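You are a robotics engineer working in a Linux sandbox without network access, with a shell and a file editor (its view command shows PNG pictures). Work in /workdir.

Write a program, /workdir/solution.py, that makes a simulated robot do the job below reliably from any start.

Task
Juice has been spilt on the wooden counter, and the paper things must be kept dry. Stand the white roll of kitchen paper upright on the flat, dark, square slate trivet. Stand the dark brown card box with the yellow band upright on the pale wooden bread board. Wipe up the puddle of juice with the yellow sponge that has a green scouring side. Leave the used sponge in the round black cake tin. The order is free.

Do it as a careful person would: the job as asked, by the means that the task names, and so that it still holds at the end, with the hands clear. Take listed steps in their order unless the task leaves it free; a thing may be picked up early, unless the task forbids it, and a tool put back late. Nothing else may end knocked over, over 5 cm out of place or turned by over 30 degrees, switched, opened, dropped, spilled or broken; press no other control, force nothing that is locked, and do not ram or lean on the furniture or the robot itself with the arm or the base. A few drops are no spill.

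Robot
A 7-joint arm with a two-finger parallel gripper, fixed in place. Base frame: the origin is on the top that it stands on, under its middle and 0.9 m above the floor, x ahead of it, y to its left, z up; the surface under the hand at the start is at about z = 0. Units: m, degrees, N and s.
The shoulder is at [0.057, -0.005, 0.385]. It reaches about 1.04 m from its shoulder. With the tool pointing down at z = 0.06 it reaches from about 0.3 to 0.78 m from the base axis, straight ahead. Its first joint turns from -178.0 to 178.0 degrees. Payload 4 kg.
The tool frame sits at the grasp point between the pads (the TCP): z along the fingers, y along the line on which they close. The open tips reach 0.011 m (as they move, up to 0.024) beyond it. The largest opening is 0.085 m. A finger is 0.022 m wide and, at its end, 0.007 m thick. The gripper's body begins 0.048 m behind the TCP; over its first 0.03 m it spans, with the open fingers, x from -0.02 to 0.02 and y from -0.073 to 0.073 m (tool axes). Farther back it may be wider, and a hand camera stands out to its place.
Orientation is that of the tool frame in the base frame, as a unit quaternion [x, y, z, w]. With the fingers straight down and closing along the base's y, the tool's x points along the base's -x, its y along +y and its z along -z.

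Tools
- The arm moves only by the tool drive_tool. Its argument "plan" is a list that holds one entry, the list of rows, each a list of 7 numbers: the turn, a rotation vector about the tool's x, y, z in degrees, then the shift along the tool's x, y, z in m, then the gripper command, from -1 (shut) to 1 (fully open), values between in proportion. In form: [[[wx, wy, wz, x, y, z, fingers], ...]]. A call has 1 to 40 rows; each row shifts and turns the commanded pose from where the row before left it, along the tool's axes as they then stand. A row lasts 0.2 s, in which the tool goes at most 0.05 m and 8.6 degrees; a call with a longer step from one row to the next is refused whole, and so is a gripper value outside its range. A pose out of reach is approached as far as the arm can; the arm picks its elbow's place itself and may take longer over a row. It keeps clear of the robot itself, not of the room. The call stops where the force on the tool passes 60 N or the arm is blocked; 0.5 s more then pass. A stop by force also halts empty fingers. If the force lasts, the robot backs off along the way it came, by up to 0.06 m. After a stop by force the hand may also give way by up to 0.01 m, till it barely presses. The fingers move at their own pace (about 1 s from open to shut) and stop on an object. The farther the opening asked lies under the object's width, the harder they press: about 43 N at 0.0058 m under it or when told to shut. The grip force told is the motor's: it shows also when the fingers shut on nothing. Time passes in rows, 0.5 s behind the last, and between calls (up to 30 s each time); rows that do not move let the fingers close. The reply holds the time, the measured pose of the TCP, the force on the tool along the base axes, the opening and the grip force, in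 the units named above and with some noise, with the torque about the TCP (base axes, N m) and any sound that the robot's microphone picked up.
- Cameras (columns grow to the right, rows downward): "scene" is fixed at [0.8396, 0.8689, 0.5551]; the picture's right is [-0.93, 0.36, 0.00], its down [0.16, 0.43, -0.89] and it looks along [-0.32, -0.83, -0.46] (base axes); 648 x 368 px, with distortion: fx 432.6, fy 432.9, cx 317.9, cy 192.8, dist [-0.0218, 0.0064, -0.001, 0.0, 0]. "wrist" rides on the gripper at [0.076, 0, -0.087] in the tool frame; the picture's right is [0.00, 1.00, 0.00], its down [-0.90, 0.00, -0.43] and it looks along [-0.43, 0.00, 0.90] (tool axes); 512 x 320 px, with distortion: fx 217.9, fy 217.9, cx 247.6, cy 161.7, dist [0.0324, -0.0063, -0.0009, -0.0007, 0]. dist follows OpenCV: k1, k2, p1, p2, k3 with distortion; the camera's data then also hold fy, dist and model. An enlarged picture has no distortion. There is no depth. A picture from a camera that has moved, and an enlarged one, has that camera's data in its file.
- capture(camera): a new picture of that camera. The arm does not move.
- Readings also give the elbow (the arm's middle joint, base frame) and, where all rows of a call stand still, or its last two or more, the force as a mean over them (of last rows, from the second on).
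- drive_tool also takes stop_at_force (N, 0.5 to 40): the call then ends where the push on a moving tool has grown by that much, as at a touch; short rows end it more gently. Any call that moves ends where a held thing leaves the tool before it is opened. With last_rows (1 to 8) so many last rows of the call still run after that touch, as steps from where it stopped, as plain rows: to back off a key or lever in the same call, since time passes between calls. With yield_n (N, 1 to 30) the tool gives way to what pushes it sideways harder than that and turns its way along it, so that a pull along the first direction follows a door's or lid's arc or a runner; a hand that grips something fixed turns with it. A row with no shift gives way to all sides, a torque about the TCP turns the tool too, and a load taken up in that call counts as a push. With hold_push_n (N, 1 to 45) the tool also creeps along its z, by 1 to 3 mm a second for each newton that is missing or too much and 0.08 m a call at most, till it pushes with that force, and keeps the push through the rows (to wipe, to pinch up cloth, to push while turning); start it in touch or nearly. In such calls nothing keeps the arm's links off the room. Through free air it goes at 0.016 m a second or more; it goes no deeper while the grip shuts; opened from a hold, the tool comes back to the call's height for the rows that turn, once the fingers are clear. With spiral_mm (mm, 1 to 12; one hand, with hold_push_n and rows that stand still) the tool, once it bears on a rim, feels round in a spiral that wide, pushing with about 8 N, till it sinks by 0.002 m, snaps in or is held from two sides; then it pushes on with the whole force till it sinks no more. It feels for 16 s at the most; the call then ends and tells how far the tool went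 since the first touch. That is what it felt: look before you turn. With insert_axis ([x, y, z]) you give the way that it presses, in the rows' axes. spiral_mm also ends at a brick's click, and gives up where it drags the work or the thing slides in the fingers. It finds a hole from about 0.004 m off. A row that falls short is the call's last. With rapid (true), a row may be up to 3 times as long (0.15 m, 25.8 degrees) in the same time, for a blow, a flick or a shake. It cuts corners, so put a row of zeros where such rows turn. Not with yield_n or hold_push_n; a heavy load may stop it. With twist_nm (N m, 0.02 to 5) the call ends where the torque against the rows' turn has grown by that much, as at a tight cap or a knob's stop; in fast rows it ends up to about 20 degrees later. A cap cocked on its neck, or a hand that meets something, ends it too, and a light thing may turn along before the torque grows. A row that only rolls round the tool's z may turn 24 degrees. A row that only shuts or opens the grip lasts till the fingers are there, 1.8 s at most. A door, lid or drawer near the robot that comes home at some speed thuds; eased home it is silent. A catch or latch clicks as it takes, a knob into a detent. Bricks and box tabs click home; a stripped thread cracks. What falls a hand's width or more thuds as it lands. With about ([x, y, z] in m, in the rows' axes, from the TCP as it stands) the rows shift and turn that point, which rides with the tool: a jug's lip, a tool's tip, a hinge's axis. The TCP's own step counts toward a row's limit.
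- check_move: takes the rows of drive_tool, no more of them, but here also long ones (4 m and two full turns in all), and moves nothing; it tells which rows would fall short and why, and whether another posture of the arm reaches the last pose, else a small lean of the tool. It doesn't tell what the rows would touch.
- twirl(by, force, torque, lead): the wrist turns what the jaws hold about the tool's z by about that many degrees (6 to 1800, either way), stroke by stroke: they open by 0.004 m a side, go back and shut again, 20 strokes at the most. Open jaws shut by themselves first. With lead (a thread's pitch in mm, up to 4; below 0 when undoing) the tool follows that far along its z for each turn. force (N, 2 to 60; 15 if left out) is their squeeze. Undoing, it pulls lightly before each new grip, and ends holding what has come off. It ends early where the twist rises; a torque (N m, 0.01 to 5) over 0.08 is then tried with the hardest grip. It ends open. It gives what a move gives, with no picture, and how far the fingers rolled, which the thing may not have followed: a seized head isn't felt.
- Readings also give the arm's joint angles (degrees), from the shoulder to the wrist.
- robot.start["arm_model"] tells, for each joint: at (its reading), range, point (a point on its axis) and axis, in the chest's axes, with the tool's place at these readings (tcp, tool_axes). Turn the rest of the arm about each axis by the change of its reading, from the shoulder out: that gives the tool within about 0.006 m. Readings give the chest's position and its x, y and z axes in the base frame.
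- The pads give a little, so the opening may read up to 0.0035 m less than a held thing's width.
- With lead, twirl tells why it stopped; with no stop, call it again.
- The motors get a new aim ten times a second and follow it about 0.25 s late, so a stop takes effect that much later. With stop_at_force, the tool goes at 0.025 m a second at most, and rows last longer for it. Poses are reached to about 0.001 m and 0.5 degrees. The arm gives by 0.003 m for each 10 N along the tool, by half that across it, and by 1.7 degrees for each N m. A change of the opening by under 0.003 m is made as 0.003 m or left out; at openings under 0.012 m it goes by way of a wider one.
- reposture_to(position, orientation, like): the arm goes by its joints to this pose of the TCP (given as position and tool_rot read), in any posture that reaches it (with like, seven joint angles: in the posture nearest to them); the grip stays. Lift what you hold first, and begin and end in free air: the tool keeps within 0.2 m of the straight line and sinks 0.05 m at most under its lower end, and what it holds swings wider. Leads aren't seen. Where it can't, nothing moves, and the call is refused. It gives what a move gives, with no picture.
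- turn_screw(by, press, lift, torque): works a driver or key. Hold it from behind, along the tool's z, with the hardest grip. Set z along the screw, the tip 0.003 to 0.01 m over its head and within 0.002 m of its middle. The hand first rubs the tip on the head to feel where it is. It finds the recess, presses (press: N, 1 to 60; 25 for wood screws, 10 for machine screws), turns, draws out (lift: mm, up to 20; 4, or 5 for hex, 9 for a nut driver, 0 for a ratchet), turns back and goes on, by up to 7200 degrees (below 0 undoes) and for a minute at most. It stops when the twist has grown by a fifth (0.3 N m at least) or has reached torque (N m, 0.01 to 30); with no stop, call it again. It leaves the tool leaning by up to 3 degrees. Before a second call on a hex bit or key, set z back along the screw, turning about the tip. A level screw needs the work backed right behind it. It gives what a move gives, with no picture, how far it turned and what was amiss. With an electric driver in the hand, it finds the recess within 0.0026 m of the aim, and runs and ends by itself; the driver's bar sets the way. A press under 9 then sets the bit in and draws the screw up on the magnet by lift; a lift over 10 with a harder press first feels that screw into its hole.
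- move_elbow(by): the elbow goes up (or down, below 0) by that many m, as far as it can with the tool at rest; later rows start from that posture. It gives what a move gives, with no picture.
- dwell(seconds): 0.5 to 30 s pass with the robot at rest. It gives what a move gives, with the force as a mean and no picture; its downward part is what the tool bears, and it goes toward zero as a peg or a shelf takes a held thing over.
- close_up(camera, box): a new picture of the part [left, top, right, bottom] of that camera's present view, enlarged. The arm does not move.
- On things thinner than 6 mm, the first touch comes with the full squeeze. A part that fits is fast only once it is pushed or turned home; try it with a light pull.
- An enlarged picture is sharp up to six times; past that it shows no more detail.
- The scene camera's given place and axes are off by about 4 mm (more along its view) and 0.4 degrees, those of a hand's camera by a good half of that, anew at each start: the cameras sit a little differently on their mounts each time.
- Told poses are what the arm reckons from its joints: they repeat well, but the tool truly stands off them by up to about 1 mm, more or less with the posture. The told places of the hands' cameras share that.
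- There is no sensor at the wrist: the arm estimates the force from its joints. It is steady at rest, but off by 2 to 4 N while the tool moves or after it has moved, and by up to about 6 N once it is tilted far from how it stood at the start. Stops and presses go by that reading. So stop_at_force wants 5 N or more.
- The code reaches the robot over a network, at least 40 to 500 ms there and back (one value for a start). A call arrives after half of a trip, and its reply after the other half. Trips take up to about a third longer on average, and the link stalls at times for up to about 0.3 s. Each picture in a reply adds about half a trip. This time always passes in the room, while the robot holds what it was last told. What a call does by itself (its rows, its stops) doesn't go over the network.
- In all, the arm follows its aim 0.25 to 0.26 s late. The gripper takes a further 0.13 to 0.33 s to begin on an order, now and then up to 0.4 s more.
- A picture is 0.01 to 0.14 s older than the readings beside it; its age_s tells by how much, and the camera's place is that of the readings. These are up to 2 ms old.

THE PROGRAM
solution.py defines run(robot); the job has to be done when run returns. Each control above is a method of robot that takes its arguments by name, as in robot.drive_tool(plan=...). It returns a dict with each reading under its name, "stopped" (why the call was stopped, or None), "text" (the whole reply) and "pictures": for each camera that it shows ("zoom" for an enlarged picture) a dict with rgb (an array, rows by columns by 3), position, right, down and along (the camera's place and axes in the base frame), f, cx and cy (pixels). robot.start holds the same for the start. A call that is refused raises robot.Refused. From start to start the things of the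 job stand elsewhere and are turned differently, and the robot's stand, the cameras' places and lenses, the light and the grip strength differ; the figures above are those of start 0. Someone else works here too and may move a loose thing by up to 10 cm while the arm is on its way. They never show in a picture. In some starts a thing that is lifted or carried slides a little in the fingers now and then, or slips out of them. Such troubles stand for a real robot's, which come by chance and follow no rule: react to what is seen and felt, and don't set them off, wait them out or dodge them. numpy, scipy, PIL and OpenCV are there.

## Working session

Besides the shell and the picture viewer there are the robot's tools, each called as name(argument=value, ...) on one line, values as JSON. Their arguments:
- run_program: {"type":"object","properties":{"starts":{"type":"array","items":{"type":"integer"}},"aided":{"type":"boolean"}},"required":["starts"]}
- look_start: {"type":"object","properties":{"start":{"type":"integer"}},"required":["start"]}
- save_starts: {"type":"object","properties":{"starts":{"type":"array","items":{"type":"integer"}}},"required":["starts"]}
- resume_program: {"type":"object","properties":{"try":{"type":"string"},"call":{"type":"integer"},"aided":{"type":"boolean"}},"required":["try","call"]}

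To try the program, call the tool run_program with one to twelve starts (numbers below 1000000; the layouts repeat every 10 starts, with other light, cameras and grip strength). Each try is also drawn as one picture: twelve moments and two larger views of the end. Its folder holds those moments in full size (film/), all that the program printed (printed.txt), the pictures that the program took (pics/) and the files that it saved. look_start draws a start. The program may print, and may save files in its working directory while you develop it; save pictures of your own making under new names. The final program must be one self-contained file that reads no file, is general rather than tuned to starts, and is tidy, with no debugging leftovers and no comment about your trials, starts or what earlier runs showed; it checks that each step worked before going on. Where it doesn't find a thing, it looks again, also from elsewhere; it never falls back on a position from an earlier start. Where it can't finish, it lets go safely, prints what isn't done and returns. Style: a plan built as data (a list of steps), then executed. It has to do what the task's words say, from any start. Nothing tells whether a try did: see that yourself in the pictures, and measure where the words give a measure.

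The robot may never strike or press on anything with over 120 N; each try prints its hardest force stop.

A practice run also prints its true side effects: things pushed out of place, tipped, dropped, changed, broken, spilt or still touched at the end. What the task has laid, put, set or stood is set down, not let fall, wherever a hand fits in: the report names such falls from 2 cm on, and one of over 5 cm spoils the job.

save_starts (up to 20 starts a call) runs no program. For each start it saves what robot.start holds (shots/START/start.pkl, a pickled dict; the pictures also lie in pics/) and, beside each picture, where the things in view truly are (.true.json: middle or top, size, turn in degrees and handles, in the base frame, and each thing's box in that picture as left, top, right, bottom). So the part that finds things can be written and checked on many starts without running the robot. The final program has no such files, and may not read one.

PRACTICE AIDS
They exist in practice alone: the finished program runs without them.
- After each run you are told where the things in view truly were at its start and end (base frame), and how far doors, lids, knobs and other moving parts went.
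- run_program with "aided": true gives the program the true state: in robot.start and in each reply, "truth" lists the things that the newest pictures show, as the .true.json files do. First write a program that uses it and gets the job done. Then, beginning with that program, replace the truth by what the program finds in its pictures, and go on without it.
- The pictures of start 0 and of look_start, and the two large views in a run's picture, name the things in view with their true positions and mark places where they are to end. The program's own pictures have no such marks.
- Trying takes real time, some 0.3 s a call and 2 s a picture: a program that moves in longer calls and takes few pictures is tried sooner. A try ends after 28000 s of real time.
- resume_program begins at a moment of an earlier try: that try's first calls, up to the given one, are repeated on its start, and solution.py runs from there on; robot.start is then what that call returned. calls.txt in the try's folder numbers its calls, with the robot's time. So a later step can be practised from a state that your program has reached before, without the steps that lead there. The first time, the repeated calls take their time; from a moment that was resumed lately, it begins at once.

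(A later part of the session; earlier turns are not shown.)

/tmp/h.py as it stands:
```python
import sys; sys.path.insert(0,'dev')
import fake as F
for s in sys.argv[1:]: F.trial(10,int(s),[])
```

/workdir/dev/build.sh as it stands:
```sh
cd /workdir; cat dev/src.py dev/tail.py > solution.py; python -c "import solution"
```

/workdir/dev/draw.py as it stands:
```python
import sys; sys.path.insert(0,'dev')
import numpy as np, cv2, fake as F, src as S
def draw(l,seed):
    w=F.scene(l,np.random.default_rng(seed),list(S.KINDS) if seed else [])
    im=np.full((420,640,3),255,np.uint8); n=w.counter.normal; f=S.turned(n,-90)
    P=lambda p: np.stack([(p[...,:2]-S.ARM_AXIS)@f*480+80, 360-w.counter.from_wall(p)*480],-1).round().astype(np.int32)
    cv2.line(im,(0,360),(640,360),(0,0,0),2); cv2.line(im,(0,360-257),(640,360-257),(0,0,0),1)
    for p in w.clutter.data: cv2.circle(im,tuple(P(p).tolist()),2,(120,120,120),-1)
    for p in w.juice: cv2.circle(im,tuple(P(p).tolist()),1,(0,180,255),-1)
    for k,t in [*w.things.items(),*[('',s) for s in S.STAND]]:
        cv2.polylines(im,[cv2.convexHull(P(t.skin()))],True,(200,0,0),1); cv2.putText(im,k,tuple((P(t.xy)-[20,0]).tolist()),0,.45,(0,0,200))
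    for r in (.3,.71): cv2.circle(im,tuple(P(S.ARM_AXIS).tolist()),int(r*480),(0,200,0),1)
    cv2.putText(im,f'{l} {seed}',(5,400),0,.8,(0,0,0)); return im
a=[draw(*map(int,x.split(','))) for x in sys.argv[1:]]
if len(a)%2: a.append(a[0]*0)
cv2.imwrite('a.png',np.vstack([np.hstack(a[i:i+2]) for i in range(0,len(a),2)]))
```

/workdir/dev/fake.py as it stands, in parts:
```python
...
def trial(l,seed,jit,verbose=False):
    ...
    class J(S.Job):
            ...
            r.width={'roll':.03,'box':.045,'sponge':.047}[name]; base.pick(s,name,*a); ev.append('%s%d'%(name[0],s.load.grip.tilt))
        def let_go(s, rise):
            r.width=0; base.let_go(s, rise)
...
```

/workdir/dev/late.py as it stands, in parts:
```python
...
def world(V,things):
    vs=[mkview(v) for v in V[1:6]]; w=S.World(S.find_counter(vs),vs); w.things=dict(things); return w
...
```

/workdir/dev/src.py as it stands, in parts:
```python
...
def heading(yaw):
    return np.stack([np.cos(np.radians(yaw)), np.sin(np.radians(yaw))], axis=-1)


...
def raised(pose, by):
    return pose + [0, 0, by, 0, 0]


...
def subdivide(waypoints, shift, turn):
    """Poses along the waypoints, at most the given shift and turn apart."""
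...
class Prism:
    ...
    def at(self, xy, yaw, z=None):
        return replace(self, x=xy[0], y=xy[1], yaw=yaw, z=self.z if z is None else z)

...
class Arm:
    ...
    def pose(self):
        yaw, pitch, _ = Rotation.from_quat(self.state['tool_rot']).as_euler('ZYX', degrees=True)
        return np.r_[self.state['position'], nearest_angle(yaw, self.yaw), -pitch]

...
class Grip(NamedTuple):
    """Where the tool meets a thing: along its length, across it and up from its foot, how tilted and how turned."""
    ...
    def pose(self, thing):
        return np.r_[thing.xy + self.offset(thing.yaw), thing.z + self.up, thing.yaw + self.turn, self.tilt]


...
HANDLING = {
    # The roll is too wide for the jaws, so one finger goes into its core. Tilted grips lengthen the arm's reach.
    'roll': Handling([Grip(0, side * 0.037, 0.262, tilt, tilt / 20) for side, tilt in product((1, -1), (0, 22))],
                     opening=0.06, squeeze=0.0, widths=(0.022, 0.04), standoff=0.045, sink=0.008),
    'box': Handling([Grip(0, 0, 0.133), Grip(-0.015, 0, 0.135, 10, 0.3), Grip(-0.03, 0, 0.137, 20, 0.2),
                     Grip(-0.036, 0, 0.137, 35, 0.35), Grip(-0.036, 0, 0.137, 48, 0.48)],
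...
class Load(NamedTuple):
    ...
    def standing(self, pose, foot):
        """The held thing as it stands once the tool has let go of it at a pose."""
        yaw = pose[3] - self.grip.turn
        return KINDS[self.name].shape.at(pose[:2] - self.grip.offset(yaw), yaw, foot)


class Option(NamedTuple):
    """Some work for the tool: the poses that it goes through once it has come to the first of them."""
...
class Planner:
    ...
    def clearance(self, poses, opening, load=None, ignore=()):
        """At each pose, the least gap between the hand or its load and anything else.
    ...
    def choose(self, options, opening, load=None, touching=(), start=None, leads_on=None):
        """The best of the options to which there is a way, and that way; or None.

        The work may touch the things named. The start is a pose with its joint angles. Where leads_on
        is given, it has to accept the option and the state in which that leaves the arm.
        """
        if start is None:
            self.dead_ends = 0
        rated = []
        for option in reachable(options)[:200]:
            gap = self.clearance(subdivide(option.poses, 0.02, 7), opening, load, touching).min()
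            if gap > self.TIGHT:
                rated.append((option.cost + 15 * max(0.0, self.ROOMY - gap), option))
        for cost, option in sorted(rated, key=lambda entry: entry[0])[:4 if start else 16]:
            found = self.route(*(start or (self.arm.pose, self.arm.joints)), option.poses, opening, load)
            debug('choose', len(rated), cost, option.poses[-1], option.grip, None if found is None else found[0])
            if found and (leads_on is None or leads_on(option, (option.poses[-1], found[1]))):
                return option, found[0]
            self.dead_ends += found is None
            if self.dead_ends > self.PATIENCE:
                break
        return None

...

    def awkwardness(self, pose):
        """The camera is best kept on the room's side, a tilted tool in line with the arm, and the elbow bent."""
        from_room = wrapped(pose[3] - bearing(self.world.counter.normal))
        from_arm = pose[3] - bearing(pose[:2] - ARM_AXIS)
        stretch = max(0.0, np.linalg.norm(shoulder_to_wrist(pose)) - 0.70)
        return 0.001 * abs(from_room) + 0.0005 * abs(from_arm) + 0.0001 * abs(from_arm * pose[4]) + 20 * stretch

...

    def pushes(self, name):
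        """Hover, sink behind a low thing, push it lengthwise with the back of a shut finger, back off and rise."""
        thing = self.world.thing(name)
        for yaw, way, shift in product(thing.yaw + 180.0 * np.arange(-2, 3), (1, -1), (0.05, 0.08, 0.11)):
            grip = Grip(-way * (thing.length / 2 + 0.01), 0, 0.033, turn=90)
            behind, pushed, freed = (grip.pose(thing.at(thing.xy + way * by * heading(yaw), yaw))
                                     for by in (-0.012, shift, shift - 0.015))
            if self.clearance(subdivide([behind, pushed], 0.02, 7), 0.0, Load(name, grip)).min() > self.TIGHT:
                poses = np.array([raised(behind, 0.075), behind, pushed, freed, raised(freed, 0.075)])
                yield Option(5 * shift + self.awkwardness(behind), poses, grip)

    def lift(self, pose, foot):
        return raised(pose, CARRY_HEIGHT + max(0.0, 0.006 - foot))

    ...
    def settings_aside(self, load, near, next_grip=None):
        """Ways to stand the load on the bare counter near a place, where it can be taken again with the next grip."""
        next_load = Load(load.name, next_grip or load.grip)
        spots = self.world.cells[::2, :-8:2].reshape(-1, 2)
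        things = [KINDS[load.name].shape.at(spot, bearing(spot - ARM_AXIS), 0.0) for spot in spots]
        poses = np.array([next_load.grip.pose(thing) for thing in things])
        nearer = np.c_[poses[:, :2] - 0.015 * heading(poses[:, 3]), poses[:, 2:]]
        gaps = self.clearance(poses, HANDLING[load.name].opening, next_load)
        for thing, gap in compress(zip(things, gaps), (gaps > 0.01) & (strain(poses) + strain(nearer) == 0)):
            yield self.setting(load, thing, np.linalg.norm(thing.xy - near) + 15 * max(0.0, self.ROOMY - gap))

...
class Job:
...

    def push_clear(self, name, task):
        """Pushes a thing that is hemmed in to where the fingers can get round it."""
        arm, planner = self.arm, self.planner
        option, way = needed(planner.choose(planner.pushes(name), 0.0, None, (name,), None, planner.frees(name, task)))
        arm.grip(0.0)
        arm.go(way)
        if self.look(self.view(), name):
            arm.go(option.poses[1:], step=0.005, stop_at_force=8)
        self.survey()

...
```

run_program(starts=[2,7,1,3,4,6], aided=true)

```text
start 2: the program ran to its end; ended at 167 s after 73 calls; force stops 0; side effects: none; picture: runs/027_start2/film.png
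truly, at the start (base frame, m): kitchen roll middle [0.568, 0.427, 0.135], turned -135.0 degrees; trivet middle [0.7, 0.318, 0.004], turned -135.0 degrees; chicory box middle [0.296, 0.225, 0.08], turned -57.0 degrees; bread board middle [0.676, 0.675, 0.007], turned -138.0 degrees; sponge middle [0.426, 0.34, 0.016]; cake tin middle [0.379, -0.003, 0.038], turned -128.0 degrees; apple juice bottle stopper middle [0.17, -0.212, 0.266], turned -135.0 degrees; apple juice bottle middle [0.17, -0.212, 0.128], turned -135.0 degrees
truly, at the end (base frame, m): kitchen roll middle [0.568, 0.427, 0.135], turned -135.0 degrees; trivet middle [0.7, 0.318, 0.004], turned -135.0 degrees; chicory box middle [0.296, 0.225, 0.08], turned -57.0 degrees; bread board middle [0.676, 0.675, 0.007], turned -138.0 degrees; cake tin middle [0.379, -0.003, 0.038], turned -128.0 degrees; toaster lever middle [0.834, 0.551, 0.125], slid to -0.0 (shut 0.0, open 0.076); toaster browning dial middle [0.757, 0.432, 0.038], turned to 100.0 degrees (shut 0.0, open 250.0); toaster middle [0.856, 0.574, 0.095], turned -45.0 degrees
truly, parts that move: toaster lever slides from 0 (shut) to 76 (open) mm: -0 at the start, -0 to -0 on the way, -0 at the end; toaster browning dial turns from 0 (shut) to 250 (open) degrees: 100 at the start, 100 to 100 on the way, 100 at the end; toaster cancel button slides from 0 (shut) to 2 (open) mm: -0 at the start, -0 to -0 on the way, -0 at the end
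All done.
cpu 14

start 7: the program ran to its end; ended at 169 s after 75 calls; force stops 0; side effects: none; picture: runs/027_start7/film.png
truly, at the start (base frame, m): kitchen roll middle [0.704, -0.1, 0.135], turned 180.0 degrees; trivet middle [0.72, -0.27, 0.004], turned 180.0 degrees; chicory box middle [0.319, -0.067, 0.08], turned 117.0 degrees; bread board middle [1.037, 0.061, 0.007], turned -12.0 degrees; sponge middle [0.453, -0.066, 0.016]; cake tin middle [0.5, -0.27, 0.038], turned 180.0 degrees
truly, at the end (base frame, m): kitchen roll middle [0.704, -0.1, 0.135], turned 180.0 degrees; trivet middle [0.72, -0.27, 0.004], turned 180.0 degrees; chicory box middle [0.319, -0.067, 0.08], turned 117.0 degrees; bread board middle [1.037, 0.061, 0.007], turned -12.0 degrees; sponge middle [0.502, -0.267, 0.02]; cake tin middle [0.5, -0.27, 0.038], turned 180.0 degrees; toaster lever middle [0.98, -0.2, 0.125], slid to -0.0 (shut 0.0, open 0.076); toaster middle [1.011, -0.2, 0.095], turned -90.0 degrees; toaster browning dial middle [0.841, -0.23, 0.038], turned to 100.0 degrees (shut 0.0, open 250.0)
truly, parts that move: toaster browning dial turns from 0 (shut) to 250 (open) degrees: 100 at the start, 100 to 100 on the way, 100 at the end; toaster cancel button slides from 0 (shut) to 2 (open) mm: -0 at the start, -0 to -0 on the way, -0 at the end; toaster lever slides from 0 (shut) to 76 (open) mm: -0 at the start, -0 to -0 on the way, -0 at the end
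All done.
cpu 13

start 1: the program ran to its end; ended at 159 s after 75 calls; force stops 0; side effects: none; picture: runs/027_start1/film.png
truly, at the start (base frame, m): kitchen roll middle [0.573, -0.092, 0.135], turned -160.0 degrees; trivet middle [0.62, -0.27, 0.004], turned 180.0 degrees; chicory box middle [0.459, -0.131, 0.08], turned 92.0 degrees; bread board middle [0.951, 0.072, 0.007], turned -179.0 degrees; sponge middle [0.435, 0.08, 0.016]; cake tin middle [0.284, -0.139, 0.038], turned 2.0 degrees
truly, at the end (base frame, m): kitchen roll middle [0.573, -0.092, 0.135], turned -160.0 degrees; trivet middle [0.62, -0.27, 0.004], turned 180.0 degrees; chicory box middle [0.459, -0.131, 0.08], turned 92.0 degrees; bread board middle [0.951, 0.072, 0.007], turned -179.0 degrees; sponge middle [0.287, -0.136, 0.02]; cake tin middle [0.284, -0.139, 0.038], turned 2.0 degrees; toaster lever middle [0.88, -0.2, 0.125], slid to -0.0 (shut 0.0, open 0.076); toaster middle [0.911, -0.2, 0.095], turned -90.0 degrees
truly, parts that move: toaster lever slides from 0 (shut) to 76 (open) mm: -0 at the start, -0 to -0 on the way, -0 at the end; toaster browning dial turns from 0 (shut) to 250 (open) degrees: 100 at the start, 100 to 100 on the way, 100 at the end; toaster cancel button slides from 0 (shut) to 2 (open) mm: -0 at the start, -0 to -0 on the way, -0 at the end; apple juice bottle wire bail turns from 0 (shut) to 105 (open) degrees: 0 at the start, 0 to 0 on the way, 0 at the end
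All done.
cpu 15

start 3: the program ran to its end; ended at 161 s after 73 calls; force stops 0; side effects: none; picture: runs/027_start3/film.png
truly, at the start (base frame, m): kitchen roll middle [0.604, -0.1, 0.135], turned 180.0 degrees; trivet middle [0.559, -0.284, 0.004], turned -172.0 degrees; chicory box middle [0.45, 0.049, 0.08], turned 46.0 degrees; bread board middle [0.922, 0.056, 0.007], turned -21.0 degrees; sponge middle [0.29, 0.059, 0.016]; cake tin middle [0.259, -0.206, 0.038], turned 119.0 degrees; toaster browning dial middle [0.741, -0.23, 0.038], turned to 100.0 degrees (shut 0.0, open 250.0); toaster lever middle [0.88, -0.2, 0.125], slid to -0.0 (shut 0.0, open 0.076)
truly, at the end (base frame, m): kitchen roll middle [0.604, -0.1, 0.135], turned 180.0 degrees; trivet middle [0.559, -0.284, 0.004], turned -172.0 degrees; chicory box middle [0.45, 0.049, 0.08], turned 46.0 degrees; bread board middle [0.922, 0.056, 0.007], turned -21.0 degrees; sponge middle [0.261, -0.203, 0.02]; cake tin middle [0.259, -0.206, 0.038], turned 119.0 degrees; toaster lever middle [0.88, -0.2, 0.125], slid to -0.0 (shut 0.0, open 0.076); toaster middle [0.911, -0.2, 0.095], turned -90.0 degrees
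truly, parts that move: toaster browning dial turns from 0 (shut) to 250 (open) degrees: 100 at the start, 100 to 100 on the way, 100 at the end; toaster lever slides from 0 (shut) to 76 (open) mm: -0 at the start, -0 to -0 on the way, -0 at the end; toaster cancel button slides from 0 (shut) to 2 (open) mm: -0 at the start, -0 to -0 on the way, -0 at the end; apple juice bottle wire bail turns from 0 (shut) to 105 (open) degrees: 0 at the start, 0 to 0 on the way, 0 at the end
  Trouble: there is no clear way within reach
All done.
cpu 13

start 4: the program ran to its end; ended at 163 s after 74 calls; force stops 0; side effects: none; picture: runs/027_start4/film.png
truly, at the start (base frame, m): kitchen roll middle [0.537, -0.005, 0.135], turned 11.0 degrees; trivet middle [0.57, -0.17, 0.004], turned 180.0 degrees; chicory box middle [0.344, 0.025, 0.08], turned 142.0 degrees; bread board middle [0.862, 0.135, 0.007], turned -27.0 degrees; sponge middle [0.413, 0.16, 0.016]; cake tin middle [0.35, -0.17, 0.038], turned -180.0 degrees
truly, at the end (base frame, m): kitchen roll middle [0.537, -0.005, 0.135], turned 11.0 degrees; trivet middle [0.57, -0.17, 0.004], turned 180.0 degrees; chicory box middle [0.344, 0.025, 0.08], turned 142.0 degrees; bread board middle [0.862, 0.135, 0.007], turned -27.0 degrees; cake tin middle [0.35, -0.17, 0.038], turned -180.0 degrees; toaster middle [0.861, -0.1, 0.095], turned -90.0 degrees
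truly, parts that move: toaster lever slides from 0 (shut) to 76 (open) mm: -0 at the start, -0 to -0 on the way, -0 at the end; toaster browning dial turns from 0 (shut) to 250 (open) degrees: 100 at the start, 100 to 100 on the way, 100 at the end; toaster cancel button slides from 0 (shut) to 2 (open) mm: -0 at the start, -0 to -0 on the way, -0 at the end
All done.
cpu 14

start 6: the program ran to its end; ended at 212 s after 80 calls; force stops 0; side effects: none; picture: runs/027_start6/film.png
truly, at the start (base frame, m): kitchen roll middle [0.604, -0.05, 0.135], turned 180.0 degrees; trivet middle [0.642, -0.218, 0.004], turned 93.0 degrees; chicory box middle [0.297, -0.024, 0.08], turned -94.0 degrees; bread board middle [0.846, 0.094, 0.007], turned 157.0 degrees; sponge middle [0.41, 0.01, 0.016]; cake tin middle [0.4, -0.22, 0.038], turned 180.0 degrees
truly, at the end (base frame, m): kitchen roll middle [0.604, -0.05, 0.135], turned 180.0 degrees; trivet middle [0.642, -0.218, 0.004], turned 93.0 degrees; chicory box middle [0.297, -0.024, 0.08], turned -93.0 degrees; bread board middle [0.846, 0.094, 0.007], turned 157.0 degrees; sponge middle [0.425, -0.219, 0.02]; cake tin middle [0.404, -0.219, 0.038], turned -180.0 degrees; toaster lever middle [0.88, -0.15, 0.125], slid to -0.0 (shut 0.0, open 0.076); toaster middle [0.911, -0.15, 0.095], turned -90.0 degrees
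truly, parts that move: toaster lever slides from 0 (shut) to 76 (open) mm: -0 at the start, -0 to -0 on the way, -0 at the end; toaster browning dial turns from 0 (shut) to 250 (open) degrees: 100 at the start, 100 to 100 on the way, 100 at the end; toaster cancel button slides from 0 (shut) to 2 (open) mm: -0 at the start, -0 to -0 on the way, -0 at the end
All done.
cpu 14
```

```bash
cd /workdir && for s in 2 7 1 4 6; do sed -n '/^Now/,$p' runs/027_start$s/log.txt | grep "drive\|locate sponge " | sed -n '2,3p' | cut -c1-150;  sed -n '/^Now/,$p' runs/027_start$s/log.txt | grep "locate sponge " | head -1; done; sed -n '/^Now/,$p' runs/027_start6/log.txt | grep -v "locate [^st]\|locate tri" | sed -n '20,100p' | cut -c1-330
python - <<'EOF'
s=open('dev/fake.py').read()
if 'def push_clear' not in s:
    s=s.replace("        def let_go(s, rise):","""        def push_clear(s,name,task):
            c=s.planner.choose; got=[]
            s.planner.choose=lambda *a,**k:(got.append(c(*a,**k)),got[-1])[1]
            sv=s.survey; s.survey=lambda:None
            try: base.push_clear(s,name,task)
            finally: s.planner.choose=c; s.survey=sv
            o=got[-1][0]; w.things[name]=S.Load(name,o.grip).standing(o.poses[2],0.); ev.append('push'); sv()
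        def let_go(s, rise):""")
open('dev/fake.py','w').write(s)
EOF
python /tmp/h.py 117 | sed 's/Trouble: there is no clear way within reach/NW/g' | cut -c1-220; for a in "0 4" "1 4"; do python dev/fake.py one $a | tail -1 | cut -c1-200; done
```

```text
  #17 drive t=44 [0.4601, 0.2796, 0.1086] [42.5, 46.8, 11.9, 98.1, -14.2, 36.6, 3.6] F [-0.4, -0.3, 0.3] op 0.0 33.2  
  #19 drive t=53 [0.4381, 0.3237, 0.0747] [47.6, 51.4, 11.2, 96.4, -15.4, 33.8, -1.7] F [-0.1, -1.4, -1.8] op 0.0 33.4  
    locate sponge 0.98 (1.00) [  0.406   0.391   0.    114.838]
  #16 drive t=36 [0.475, -0.003, 0.1075] [18.6, 43.8, 27.9, 113.6, -37.7, 31.8, 15.8] F [0.6, -1.6, -0.6] op 0.0 23.5  
  #18 drive t=45 [0.4602, -0.0483, 0.078] [8.4, 46.3, 22.1, 116.2, -40.2, 24.9, 25.0] F [-1.3, -1.5, -0.6] op 0.0 23.4  
    locate sponge 0.87 (1.00) [ 0.435 -0.118  0.    71.91 ]
  #16 drive t=38 [0.3679, 0.0753, 0.1087] [13.3, 36.1, -0.4, 131.1, 1.4, 13.1, 76.8] F [-2.1, -0.2, 0.7] op 0.0 24.9  
  #18 drive t=46 [0.4156, 0.0753, 0.0744] [11.5, 43.6, -0.4, 122.9, 1.5, 13.5, 78.4] F [-2.0, -1.9, -0.9] op 0.0 25.2  
    locate sponge 0.98 (1.00) [  0.489   0.077   0.    183.81 ]
  #16 drive t=36 [0.4675, 0.2066, 0.1078] [25.2, 44.4, -2.2, 104.3, 2.9, 31.4, 99.6] F [0.5, -2.2, 0.8] op 0.0 30.5  
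  #18 drive t=45 [0.4289, 0.1752, 0.0773] [24.5, 45.2, -0.9, 114.3, 1.7, 20.5, 102.5] F [-1.1, -1.6, 0.2] op 0.0 30.1  
    locate sponge 0.90 (1.00) [ 0.374  0.13   0.    38.541]
  #16 drive t=46 [0.4469, 0.0567, 0.11] [28.7, 42.3, 29.3, 118.1, -41.1, 30.1, -7.6] F [-0.7, -0.1, 0.6] op 0.0 34.1  
  #18 drive t=55 [0.4175, 0.0196, 0.073] [16.9, 44.7, 19.3, 124.4, -47.6, 18.4, 4.7] F [0.2, -0.2, -0.4] op 0.0 34.5  
    locate sponge 0.81 (1.00) [ 0.372 -0.043  0.    55.73 ]
  #26 drive t=75 [0.6104, -0.1595, 0.4202] [-13.8, 37.9, 6.0, 49.8, -3.7, 92.5, 108.5] F [-0.2, 0.2, 1.5] op 0.0852 0.1  
  #27 picture 9 [(' roll', [0.604, -0.05, 0.135], 180.0, 0), ('y box', [0.297, -0.024, 0.08], -94.0, 0), ('ponge', [0.372, -0.038, 0.016], None, None)]
    choose 2 30.0 [ 0.64 -0.    0.43 90.   12.  ] None [[ 0.61  -0.16   0.42  90.243  0.   ] [ 0.625 -0.08   0.425 90.121  6.   ] [ 0.64  -0.     0.43  90.    12.   ] [ 0.64  -0.     0.43  90.    12.   ]]
  #28 drive t=79 [0.6403, -0.0017, 0.4294] [-6.3, 39.8, 0.4, 45.8, -12.0, 95.4, 95.5] F [-0.4, 1.6, -0.2] op 0.0852 0.1  
  #29 picture 10 [(' roll', [0.604, -0.05, 0.135], 180.0, 0), ('y box', [0.297, -0.024, 0.08], -94.0, 0), ('ponge', [0.372, -0.038, 0.016], None, None)]
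    choose 1 40.0 [ 0.8   0.06  0.4  10.   35.  ] None [[ 0.64  -0.002  0.429 89.935 11.687] [ 0.72   0.029  0.415 49.967 23.344] [ 0.8    0.06   0.4   10.    35.   ] [ 0.8    0.06   0.4   10.    35.   ]]
  #30 drive t=83 [0.8004, 0.0612, 0.4003] [11.9, 38.2, 17.8, 64.2, -22.2, 45.5, 19.5] F [-0.8, -2.7, -1.2] op 0.0852 0.1  
  #31 repos t=86 [0.7997, 0.0598, 0.4003] [2.3, 37.8, -1.4, 63.9, -4.0, 43.5, 8.7] F [-0.5, -1.0, 0.4] op 0.0852 0.0  
  #32 picture 11 [(' roll', [0.604, -0.05, 0.135], 180.0, 0), ('y box', [0.297, -0.024, 0.08], -94.0, 0), ('ponge', [0.372, -0.038, 0.016], None, None)]
    locate tin 0.79 (1.00) [ 0.399 -0.227  0.     0.   ]
    locate sponge 0.81 (1.00) [ 0.372 -0.043  0.    55.73 ]
  #33 drive t=89 [0.7997, 0.06, 0.4001] [2.3, 37.8, -1.3, 63.9, -4.0, 43.5, 8.7] F [-0.5, -1.0, 0.4] op 0.0824 0.1  
    choose 2 1.5458070987764514 [  0.379  -0.033   0.063  55.73  -24.   ] Grip(along=0.012, across=0, up=0.029, tilt=-24, cost=np.float64(0.812927336334812), turn=0.0) [[  0.8     0.06    0.4     9.855  35.027] [  0.589   0.014   0.362  32.792   5.513] [  0.379  -0.033   0.324  55.73  -24.   ] [  0.379  -0.033   0.104  55.73  -2
    choose 56 1.2415905539487566 [  0.601   0.12    0.064  23.752 -24.   ] Grip(along=0.012, across=0, up=0.029, tilt=-24, cost=0.72, turn=0.0) [[  0.379  -0.033   0.063  55.73  -24.   ] [  0.481   0.039   0.064  39.741 -24.   ] [  0.583   0.112   0.064  23.752 -24.   ] [  0.583   0.112   0.064  23.752 -24.   ]]
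  #34 drive t=94 [0.3786, -0.0336, 0.1033] [7.6, 44.9, -3.3, 116.3, 29.9, 40.6, 19.2] F [1.3, 0.6, -0.6] op 0.0824 0.0  
  #35 picture 12 [(' roll', [0.604, -0.05, 0.135], 180.0, 0), ('y box', [0.297, -0.024, 0.08], -93.0, 0), ('ponge', [0.372, -0.038, 0.016], None, None)]
    locate tin? 0.74 (0.53) [ 0.406 -0.221  0.     0.   ]
    locate tin?? 0.71 (0.53) [ 0.406 -0.221  0.     0.   ]
    locate sponge? 0.84 (0.72) [ 0.376 -0.037  0.    52.801]
  #36 drive t=96 [0.384, -0.0269, 0.0699] [9.1, 49.9, -1.7, 114.6, 29.7, 37.2, 15.4] F [0.2, 0.8, -0.6] op 0.0824 0.0  
  #37 drive t=99 [0.3834, -0.0268, 0.0292] [10.3, 55.7, 0.1, 113.8, 30.9, 32.1, 13.0] F [0.6, 0.6, 1.0] op 0.0824 0.1  
  #38 drive t=101 [0.3838, -0.0266, 0.0308] [10.0, 55.6, -0.2, 113.6, 30.7, 32.7, 13.4] F [0.5, -0.2, 4.2] op 0.0468 6.3  
  #39 drive t=103 [0.3828, -0.0278, 0.0612] [8.9, 51.1, -1.5, 114.5, 29.7, 36.1, 15.1] F [-0.5, 0.8, -0.1] op 0.0468 5.3  
    choose 58 1.169481766002903 [  0.601   0.12    0.064  23.752 -24.   ] Grip(along=0.012, across=0, up=0.029, tilt=-24, cost=np.float64(0.812927336334812), turn=0.0) [[  0.383  -0.028   0.061  52.671 -23.796] [  0.483   0.042   0.063  38.212 -23.898] [  0.583   0.112   0.064  23.752 -24.   ] [  0.583   0.112   0.064  23.752 -2
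  #40 drive t=107 [0.4403, 0.0127, 0.0617] [9.0, 54.9, -4.5, 99.5, 21.9, 48.4, 14.2] F [1.9, -0.7, 0.1] op 0.0468 5.3  
  #41 picture 13 [(' roll', [0.604, -0.05, 0.135], 180.0, 0), ('y box', [0.297, -0.024, 0.08], -93.0, 0), ('ponge', [0.427, 0.0, 0.043], None, None)]
  #42 drive t=112 [0.5116, 0.062, 0.0625] [10.6, 61.8, -5.4, 78.3, 14.6, 63.9, 11.1] F [0.7, -0.2, -0.9] op 0.0468 5.5  
  #43 picture 14 [(' roll', [0.604, -0.05, 0.135], 180.0, 0), ('y box', [0.297, -0.024, 0.08], -93.0, 0), ('ponge', [0.496, 0.052, 0.044], None, None)]
  #44 drive t=118 [0.5836, 0.1108, 0.0641] [12.0, 71.3, -5.1, 52.6, 8.3, 80.2, 5.6] F [0.7, 1.1, -0.1] op 0.0468 5.0  
  #45 picture 15 [(' roll', [0.604, -0.05, 0.135], 180.0, 0), ('y box', [0.297, -0.024, 0.08], -93.0, 0), ('ponge', [0.566, 0.104, 0.046], None, None)]
  #46 drive t=122 [0.5841, 0.1109, 0.0316] [12.1, 74.5, -4.9, 51.4, 8.4, 78.1, 5.6] F [-0.9, -0.6, 2.7] op 0.0468 6.4 stopped in row 11: the force on the tool changed by as much as was ask 
    touch [  0.584   0.111   0.032  23.505 -24.011]
  #47 drive t=125 [0.6003, 0.1133, 0.0254] [13.0, 77.2, -4.1, 45.7, 8.7, 80.8, 5.7] F [1.9, -4.9, 7.4] op 0.0472 7.9  
    wiped [  0.6     0.113   0.025  23.351 -23.794] [1.9, -4.9, 7.4]
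  #48 drive t=127 [0.5971, 0.1177, 0.0606] [12.3, 73.8, -5.0, 46.9, 7.7, 83.4, 6.5] F [0.3, 0.5, -0.3] op 0.0468 4.9  
    choose 11 0.18291358914137304 [  0.614   0.128   0.296  68.791 -24.   ] None [[  0.597   0.118   0.061  23.903 -24.018] [  0.605   0.123   0.178  46.347 -24.009] [  0.614   0.128   0.296  68.791 -24.   ] [  0.614   0.128   0.296  68.791 -24.   ]]
  #49 drive t=133 [0.6061, 0.1224, 0.1787] [16.3, 63.4, -6.2, 47.9, 15.8, 91.0, 23.2] F [0.9, 0.3, -1.2] op 0.0464 5.5  
  #50 picture 16 [(' roll', [0.604, -0.05, 0.135], 180.0, 0), ('y box', [0.297, -0.024, 0.08], -93.0, 0), ('ponge', [0.593, 0.11, 0.16], None, None)]
  #51 drive t=139 [0.6135, 0.1286, 0.295] [19.3, 54.0, -8.4, 46.6, 23.3, 97.4, 43.0] F [-0.1, 0.2, -1.7] op 0.0464 5.4  
  #52 picture 17 [(' roll', [0.604, -0.05, 0.135], 180.0, 0), ('y box', [0.297, -0.024, 0.08], -93.0, 0), ('ponge', [0.607, 0.111, 0.276], None, None)]
  #53 picture 18 [(' roll', [0.604, -0.05, 0.135], 180.0, 0), ('y box', [0.297, -0.024, 0.08], -93.0, 0), ('ponge', [0.607, 0.111, 0.276], None, None)]
Now: leave the sponge in the cake tin
    choose 31 0.7867287710873692 [  0.438  -0.221   0.144  -2.509 -24.   ] Grip(along=0.012, across=0, up=0.029, tilt=-24, cost=np.float64(0.812927336334812), turn=0.0) [[  0.614   0.129   0.295  68.824 -23.98 ] [  0.374   0.03    0.246  -2.509 -24.   ] [  0.438  -0.221   0.198  -2.509 -24.   ] [  0.438  -0.221   0.128  -2.509 -
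  #54 drive t=145 [0.5279, 0.0929, 0.2783] [14.6, 45.6, -5.8, 66.9, 13.3, 90.4, 21.1] F [0.5, -1.1, 0.1] op 0.0464 5.0  
  #55 picture 19 [(' roll', [0.604, -0.05, 0.135], 180.0, 0), ('y box', [0.297, -0.024, 0.08], -93.0, 0), ('ponge', [0.514, 0.081, 0.26], None, None)]
  #56 drive t=152 [0.4255, 0.0512, 0.2575] [8.1, 35.1, -1.2, 91.7, 2.0, 76.9, 2.6] F [-0.8, -0.4, -1.0] op 0.0464 5.6  
  #57 picture 20 [(' roll', [0.604, -0.05, 0.135], 180.0, 0), ('y box', [0.297, -0.024, 0.08], -93.0, 0), ('ponge', [0.408, 0.048, 0.239], None, None)]
    locate tin? 0.63 (0.72) [ 0.405 -0.218  0.     0.   ]
    locate tin?? 0.66 (0.72) [ 0.397 -0.231  0.     0.   ]
  #58 drive t=158 [0.388, -0.0237, 0.2354] [-1.3, 33.0, 3.3, 101.3, -0.7, 69.8, 2.8] F [0.3, 1.1, 0.6] op 0.0464 5.1  
  #59 picture 21 [(' roll', [0.604, -0.05, 0.135], 180.0, 0), ('y box', [0.297, -0.024, 0.08], -93.0, 0), ('ponge', [0.37, -0.022, 0.217], None, None)]
    locate tin? 0.86 (0.41) [ 0.398 -0.225  0.     0.   ]
  #60 drive t=164 [0.4137, -0.1313, 0.2147] [-12.1, 39.4, 6.1, 93.2, 2.5, 70.8, 13.7] F [-1.0, 2.3, 0.0] op 0.0464 5.1  
  #61 picture 22 [(' roll', [0.604, -0.05, 0.135], 180.0, 0), ('y box', [0.297, -0.024, 0.08], -93.0, 0), ('ponge', [0.396, -0.13, 0.196], None, None)]
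    locate tin? 0.67 (0.47) [ 0.396 -0.221  0.     0.   ]
  #62 drive t=170 [0.4377, -0.221, 0.198] [-20.4, 46.4, 7.4, 81.9, 4.0, 74.0, 22.1] F [-1.7, 0.8, -1.6] op 0.0464 5.7  
  #63 picture 23 [(' roll', [0.604, -0.05, 0.135], 180.0, 0), ('y box', [0.297, -0.024, 0.08], -93.0, 0), ('ponge', [0.42, -0.219, 0.179], None, None)]
    locate tin? 0.50 (0.41) [ 0.401 -0.221  0.     0.   ]
  #64 drive t=179 [0.4388, -0.221, 0.0398] [-20.7, 62.3, 6.7, 82.9, 3.2, 57.2, 20.3] F [0.4, 0.2, 1.5] op 0.0468 6.0  
  #65 drive t=181 [0.4391, -0.2213, 0.034] [-20.7, 63.0, 6.7, 82.6, 3.2, 56.9, 20.2] F [-1.3, -0.9, 2.6] op 0.0468 6.6 stopped in row 4: the force on the tool changed by as much as was aske 
    touch [  0.439  -0.221   0.034  -2.394 -23.907]
  #66 drive t=183 [0.438, -0.2208, 0.033] [-20.7, 63.0, 6.7, 83.0, 3.2, 56.5, 20.2] F [-2.5, -0.2, -1.6] op 0.0816 0.0  
  #67 drive t=187 [0.4402, -0.2211, 0.146] [-20.1, 51.2, 7.2, 83.2, 4.1, 67.8, 20.9] F [-0.5, 0.6, 0.4] op 0.082 0.1  
    choose 5 0.0 [ 0.43 -0.01  0.45 90.   15.  ] None [[  0.44   -0.221   0.306  -2.646 -23.894] [  0.435  -0.116   0.378  43.677  -4.447] [  0.43   -0.01    0.45   90.     15.   ] [  0.43   -0.01    0.45   90.     15.   ]]
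  #68 drive t=191 [0.4304, -0.0097, 0.4499] [-25.6, 10.5, -14.4, 89.0, -12.2, 84.2, 102.9] F [-1.0, -0.2, 0.9] op 0.082 0.1  
  #69 repos t=193 [0.4301, -0.0098, 0.45] [-15.0, 9.8, -1.5, 89.4, -14.3, 84.7, 105.4] F [-1.0, -0.5, 1.1] op 0.082 0.1  
  #70 drive t=195 [0.4302, -0.0099, 0.4499] [-15.1, 9.8, -1.5, 89.4, -14.3, 84.7, 105.3] F [-1.1, -0.5, 1.1] op 0.0848 0.1  
  #71 picture 24 [(' roll', [0.604, -0.05, 0.135], 180.0, 0), ('y box', [0.297, -0.024, 0.08], -93.0, 0), ('ponge', [0.425, -0.219, 0.02], None, None)]
    choose 4 10.0 [ 0.42 -0.16  0.43 90.    0.  ] None [[ 0.43  -0.01   0.45  89.978 14.954] [ 0.425 -0.085  0.44  89.989  7.477] [ 0.42  -0.16   0.43  90.     0.   ] [ 0.42  -0.16   0.43  90.     0.   ]]
  #72 drive t=198 [0.42, -0.161, 0.4301] [-21.4, 11.6, 3.8, 88.9, -1.0, 79.5, 115.1] F [0.1, 0.6, -0.2] op 0.0848 0.0  
  #73 picture 25 [(' roll', [0.604, -0.05, 0.135], 180.0, 0), ('y box', [0.297, -0.024, 0.08], -93.0, 0), ('ponge', [0.425, -0.219, 0.02], None, None)]
    choose 3 20.0 [ 0.61 -0.16  0.42 90.    0.  ] None [[ 0.42  -0.161  0.43  89.838  0.162] [ 0.515 -0.161  0.425 89.919  0.081] [ 0.61  -0.16   0.42  90.     0.   ] [ 0.61  -0.16   0.42  90.     0.   ]]
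  #74 drive t=201 [0.6101, -0.1584, 0.4196] [-14.5, 37.9, 4.3, 49.8, -2.7, 92.5, 108.0] F [-0.7, 0.7, 0.7] op 0.0848 0.1  
  #75 picture 26 [(' roll', [0.604, -0.05, 0.135], 180.0, 0), ('y box', [0.297, -0.024, 0.08], -93.0, 0), ('ponge', [0.425, -0.219, 0.02], None, None)]
    choose 2 30.0 [ 0.64 -0.    0.43 90.   12.  ] None [[ 0.61  -0.158  0.42  90.324  0.081] [ 0.625 -0.079  0.425 90.162  6.041] [ 0.64  -0.     0.43  90.    12.   ] [ 0.64  -0.     0.43  90.    12.   ]]
  #76 drive t=205 [0.64, -0.0003, 0.4303] [-6.8, 40.1, -1.1, 45.0, -11.0, 96.1, 94.7] F [-0.9, 0.0, 0.9] op 0.0848 0.0  
  #77 picture 27 [(' roll', [0.604, -0.05, 0.135], 180.0, 0), ('y box', [0.297, -0.024, 0.08], -93.0, 0), ('ponge', [0.425, -0.219, 0.02], None, None)]
    choose 1 40.0 [ 0.8   0.06  0.4  10.   35.  ] None [[ 0.64  -0.     0.43  89.901 11.687] [ 0.72   0.03   0.415 49.95  23.344] [ 0.8    0.06   0.4   10.    35.   ] [ 0.8    0.06   0.4   10.    35.   ]]
  #78 drive t=209 [0.8, 0.0593, 0.4002] [11.3, 38.0, 17.5, 64.6, -23.2, 45.3, 20.8] F [-2.1, -0.1, 1.7] op 0.0848 0.1  
  #79 repos t=211 [0.7997, 0.0591, 0.3998] [2.3, 37.9, -1.0, 63.8, -4.8, 43.8, 9.8] F [-0.5, -0.8, -0.6] op 0.0848 0.2  
  #80 picture 28 [(' roll', [0.604, -0.05, 0.135], 180.0, 0), ('y box', [0.297, -0.024, 0.08], -93.0, 0), ('ponge', [0.425, -0.219, 0.02], None, None)]
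10 117 r0 b20 push s-12 All done. [0, 0, 0] q2min 6 q3 29 q5 29 q7 123 rows 712 5s
0 4 r0 b0   Trouble: there is no clear way within reach   Trouble: there is no clear way within reach   Trouble: there is no clear way within reach   Trouble: there is no clear way within reach   Trou
1 4 r0 b20   Trouble: there is no clear way within reach   Trouble: there is no clear way within reach   Trouble: there is no clear way within reach   Trouble: there is no clear way within reach   Tro
```

```bash
cd /workdir && python - <<'EOF'
s = open('dev/src.py').read()
a = s.index("    def pushes(self, name):"); b = s.index("    def lift(self, pose, foot):")
s = s[:a] + '''    def pushes(self, name):
        """Hover, sink behind a low thing, push it lengthwise with the back of a shut finger, back off and rise."""
        thing, handling = self.world.thing(name), HANDLING[name]
        for yaw, way, shift in product(thing.yaw + 180.0 * np.arange(-2, 3), (1, -1), (0.05, 0.08, 0.11)):
            grip = Grip(-way * (thing.length / 2 + 0.01), 0, 0.033, turn=90)
            stages = [thing.at(thing.xy + way * by * heading(yaw), yaw) for by in (-0.012, shift, shift - 0.015)]
            behind, pushed, freed = map(grip.pose, stages)
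            if self.clearance(subdivide([behind, pushed], 0.02, 7), 0.0, Load(name, grip)).min() > self.TIGHT:
                room = self.clearance(handling.grips[0].pose(stages[1])[None], handling.opening, ignore=(name,))[0]
                poses = np.array([raised(behind, 0.075), behind, pushed, freed, raised(freed, 0.075)])
                yield Option(3 * shift + 2 * self.crowding(room) + self.awkwardness(behind), poses, grip)

''' + s[b:]
def rep(a, b):
    global s
    assert s.count(a) == 1, (s.count(a), a)
    s = s.replace(a, b)
rep("rated.append((option.cost + 15 * max(0.0, self.ROOMY - gap), option))", "rated.append((option.cost + self.crowding(gap), option))")
rep("np.linalg.norm(thing.xy - near) + 15 * max(0.0, self.ROOMY - gap))", "np.linalg.norm(thing.xy - near) + self.crowding(gap))")
rep("""    def awkwardness(self, pose):
""", """    def crowding(self, gap):
        return 15 * max(0.0, self.ROOMY - gap)

    def awkwardness(self, pose):
""")
open('dev/src.py', 'w').write(s)
EOF
sh dev/build.sh; ((python dev/fake.py base; python /tmp/h.py 117; timeout 480 python dev/fake.py gen 300 355) > /tmp/f1.txt 2>&1 & FAR=1 timeout 570 python dev/fake.py gen 400 460 > /tmp/f2.txt 2>&1; wait); head -11 /tmp/f1.txt | sed 's/Trouble: there is no clear way within reach/NW/g'; cat /tmp/f1.txt /tmp/f2.txt | wc -l; cat /tmp/f1.txt /tmp/f2.txt | sed 's/Trouble: there is no clear way within reach/NW/g' | grep "NW\|Not\|Trouble\|Error\|push"| cut -c1-260
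```

```text
0 0 r0 b10 s0 All done. [0, 0, 0] q2min 6 q3 33 q5 29 q7 139 rows 534 4s
1 0 r0 b35 s0 All done. [0, 0, 0] q2min 7 q3 50 q5 60 q7 126 rows 574 4s
2 0 r0 b35 s0 All done. [0, 0, 0] q2min 6 q3 44 q5 58 q7 163 rows 530 3s
3 0 r0 b0 b20 s-12 All done. [0, 30, 0] q2min 7 q3 26 q5 43 q7 125 rows 637 11s
4 0 r0 b10 s0 All done. [0, 63, 0] q2min 7 q3 45 q5 34 q7 137 rows 522 5s
5 0 r0   NW   NW s0 b35 All done. [14, 0, 0] q2min 7 q3 45 q5 27 q7 120 rows 580 30s
6 0 r0 b20 s0 All done. [0, 0, 0] q2min 6 q3 47 q5 43 q7 162 rows 495 3s
7 0 r0 b0 b48 s0 All done. [0, 10, 0] q2min 6 q3 35 q5 30 q7 131 rows 655 6s
8 0 r0 b0 b48 s0 All done. [0, 0, 0] q2min 6 q3 43 q5 42 q7 102 rows 618 9s
9 0 r0 b0 b35 s0 All done. [0, 0, 0] q2min 6 q3 28 q5 26 q7 137 rows 644 7s
10 117 r0 b20 push s-12 All done. [0, 0, 0] q2min 7 q3 29 q5 28 q7 122 rows 720 5s
126
5 0 r0   NW   NW s0 b35 All done. [14, 0, 0] q2min 7 q3 45 q5 27 q7 120 rows 580 30s
10 117 r0 b20 push s-12 All done. [0, 0, 0] q2min 7 q3 29 q5 28 q7 122 rows 720 5s
10 315 r0 b0 b10 push s-12 All done. [0, 10, 0] q2min 6 q3 30 q5 28 q7 122 rows 793 16s
10 330 r0 b0 b20   NW   NW   NW   NW   NW   NW Not done: wipe up the juice with the sponge; leave the spong [0, 0, 168] q2min 6 q3 34 q5 31 q7 122 rows 646 23s
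10 350 r0 b0 b48 s12   NW s0 All done. [0, 20, 0] q2min 7 q3 52 q5 66 q7 151 rows 831 13s
10 352 r0 b0 push s0 All done. [0, 30, 0] q2min 7 q3 43 q5 36 q7 110 rows 676 5s
10 402 r0 b0 b35 push s0 All done. [0, 0, 30] q2min 6 q3 41 q5 43 q7 131 rows 760 13s
10 408 r0   NW b20 s0 All done. [0, 0, 0] q2min 6 q3 32 q5 38 q7 154 rows 645 7s
10 414 r0   NW   NW   NW   NW   NW   NW   NW   NW   NW   NW   NW   NW Not done: stand the box on the bread board; wipe up the juic [0, 383, 160] q2min 9 q3 28 q5 25 q7 109 rows 539 65s
10 419 r0 b35   NW   NW   NW   NW   NW   NW Not done: wipe up the juice with the sponge; leave the spong [0, 61, 298] q2min 10 q3 41 q5 27 q7 117 rows 507 7s
10 445 r0 b35 s12   NW s0 All done. [0, 10, 10] q2min 7 q3 46 q5 62 q7 128 rows 735 10s
10 458 r0 b35 push s0 All done. [14, 60, 0] q2min 7 q3 42 q5 66 q7 136 rows 661 6s
10 459 r0 b10 push s0 All done. [0, 50, 0] q2min 7 q3 41 q5 35 q7 122 rows 641 8s
```

```bash
cd /workdir && python dev/draw.py 10,330 10,350 && cp a.png b.png && FAR=1 python dev/draw.py 10,414 10,419 && python -c "
import cv2,numpy as np; cv2.imwrite('a.png',np.vstack([cv2.imread('b.png'),cv2.imread('a.png')]))"; rm b.png; python dev/why.py 10 330 8; FAR=1 python dev/why.py 10 414 8;  python dev/why.py 5 0 14
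```

```text
FAIL box [  0.34   0.03   0.17 118.59   0.  ] [ 0.76  0.05  0.17 18.77  0.  ] [ 26. -24.  26.] {'clear': 270, 'strain': 81}
FAIL box [  0.34   0.03   0.17 118.59   0.  ] [0.76 0.04 0.17 3.77 0.  ] [ 26. -24.  26.] {'clear': 270, 'strain': 81}
FAIL box [  0.34   0.03   0.17 118.59   0.  ] [0.76 0.05 0.17 3.77 0.  ] [ 26. -24.  26.] {'clear': 270, 'strain': 81}
FAIL box [  0.34   0.03   0.17 118.59   0.  ] [  0.76   0.04   0.17 -11.23   0.  ] [ 26. -24.  26.] {'clear': 270, 'strain': 81}
FAIL box [  0.35   0.02   0.17 118.59  10.  ] [ 0.77  0.05  0.17  3.77 10.  ] [ 30. -30.  12.] {'clear': 324, 'strain': 27}
FAIL box [  0.35   0.02   0.17 118.59  10.  ] [ 0.77  0.04  0.17 18.77 10.  ] [ 30. -30.  12.] {'clear': 324, 'strain': 27}
FAIL box [  0.35   0.02   0.17 118.59  10.  ] [  0.77   0.05   0.17 -11.23  10.  ] [ 30. -30.  12.] {'clear': 324, 'strain': 27}
FAIL box [  0.35   0.02   0.17 118.59  10.  ] [  0.77   0.05   0.17 -26.23  10.  ] [ 30. -30.  12.] {'clear': 324, 'strain': 27}
FAIL box [ 0.27  0.36  0.17 85.62 20.  ] [ 0.51  0.65  0.18 55.49 20.  ] [ 31. -19. -13.] {'clear': 297, 'strain': 54}
FAIL box [ 0.27  0.36  0.17 85.62 20.  ] [ 0.5   0.66  0.18 40.49 20.  ] [ 31. -19. -13.] {'clear': 297, 'strain': 54}
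FAIL box [ 0.27  0.36  0.17 85.62 20.  ] [ 0.52  0.66  0.18 55.49 20.  ] [ 31. -19. -13.] {'clear': 297, 'strain': 54}
FAIL box [ 0.27  0.36  0.17 85.62 20.  ] [ 0.5   0.65  0.18 55.49 20.  ] [ 31. -19. -13.] {'clear': 324, 'strain': 27}
FAIL None [ 0.51  0.6   0.4  55.   35.  ] [ 0.27  0.35  0.24 85.62 35.  ] [38.  0. -2.] {'strain': 81, 'q3-': 25, 'untried': 221, 'clear': 24}
FAIL box [ 0.27  0.37  0.17 85.62 10.  ] [ 0.47  0.63  0.17 40.49 10.  ] [ 32. -10.   2.] {'clear': 270, 'strain': 81}
FAIL box [ 0.27  0.37  0.17 85.62 10.  ] [ 0.46  0.64  0.17 55.49 10.  ] [ 32. -10.   2.] {'clear': 270, 'strain': 81}
FAIL box [ 0.27  0.37  0.17 85.62 10.  ] [ 0.47  0.64  0.17 40.49 10.  ] [ 32. -10.   2.] {'clear': 270, 'strain': 81}
FAIL box [  0.54   0.16   0.17 -13.    35.  ] [ 0.58  0.69  0.18 52.9  35.  ] [43. 41. 18.] {'clear': 311, 'strain': 40}
FAIL box [  0.54   0.16   0.17 -13.    35.  ] [ 0.58  0.69  0.18 52.9  35.  ] [43. 41. 18.] {'clear': 311, 'strain': 40}
FAIL box [  0.54   0.16   0.17 -13.    35.  ] [ 0.58  0.7   0.18 37.9  35.  ] [43. 41. 18.] {'clear': 284, 'strain': 67}
FAIL box [  0.54   0.16   0.17 -13.    35.  ] [ 0.58  0.7   0.18 52.9  35.  ] [43. 41. 18.] {'clear': 310, 'strain': 41}
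FAIL None [  0.33   0.25   0.45 135.    15.  ] [  0.54   0.16   0.24 -13.    48.  ] [ 10.   2. -15.] {'strain': 207, 'jump': 5, 'q5-': 19, 'q3+': 1, 'clear': 20, 'untried': 99}
FAIL box [  0.54   0.16   0.17 -13.    20.  ] [ 0.55  0.65  0.18 52.9  20.  ] [38. 23. -6.] {'clear': 236, 'strain': 115}
FAIL box [  0.54   0.16   0.17 -13.    20.  ] [ 0.54  0.66  0.18 52.9  20.  ] [38. 23. -6.] {'clear': 212, 'strain': 139}
FAIL box [  0.54   0.16   0.17 -13.    20.  ] [ 0.55  0.65  0.18 37.9  20.  ] [38. 23. -6.] {'clear': 212, 'strain': 139}
FAIL box [  0.54   0.16   0.17 -13.    20.  ] [ 0.53  0.67  0.18 52.9  20.  ] [38. 23. -6.] {'clear': 211, 'strain': 140}
FAIL box [ 0.53  0.18  0.17 21.16 35.  ] [ 0.58  0.69  0.18 52.9  35.  ] [35. -0.  0.] {'clear': 323, 'strain': 28}
FAIL box [ 0.53  0.18  0.17 21.16 35.  ] [ 0.58  0.69  0.18 52.9  35.  ] [35. -0.  0.] {'clear': 323, 'strain': 28}
FAIL box [ 0.53  0.18  0.17 21.16 35.  ] [ 0.58  0.7   0.18 37.9  35.  ] [35. -0.  0.] {'clear': 297, 'strain': 54}
FAIL box [ 0.53  0.18  0.17 21.16 35.  ] [ 0.58  0.7   0.18 52.9  35.  ] [35. -0.  0.] {'clear': 323, 'strain': 28}
FAIL box [ 0.53  0.18  0.17 21.16 48.  ] [ 0.58  0.69  0.18 52.9  48.  ] [43. -0.  0.] {'clear': 296, 'strain': 55}
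```

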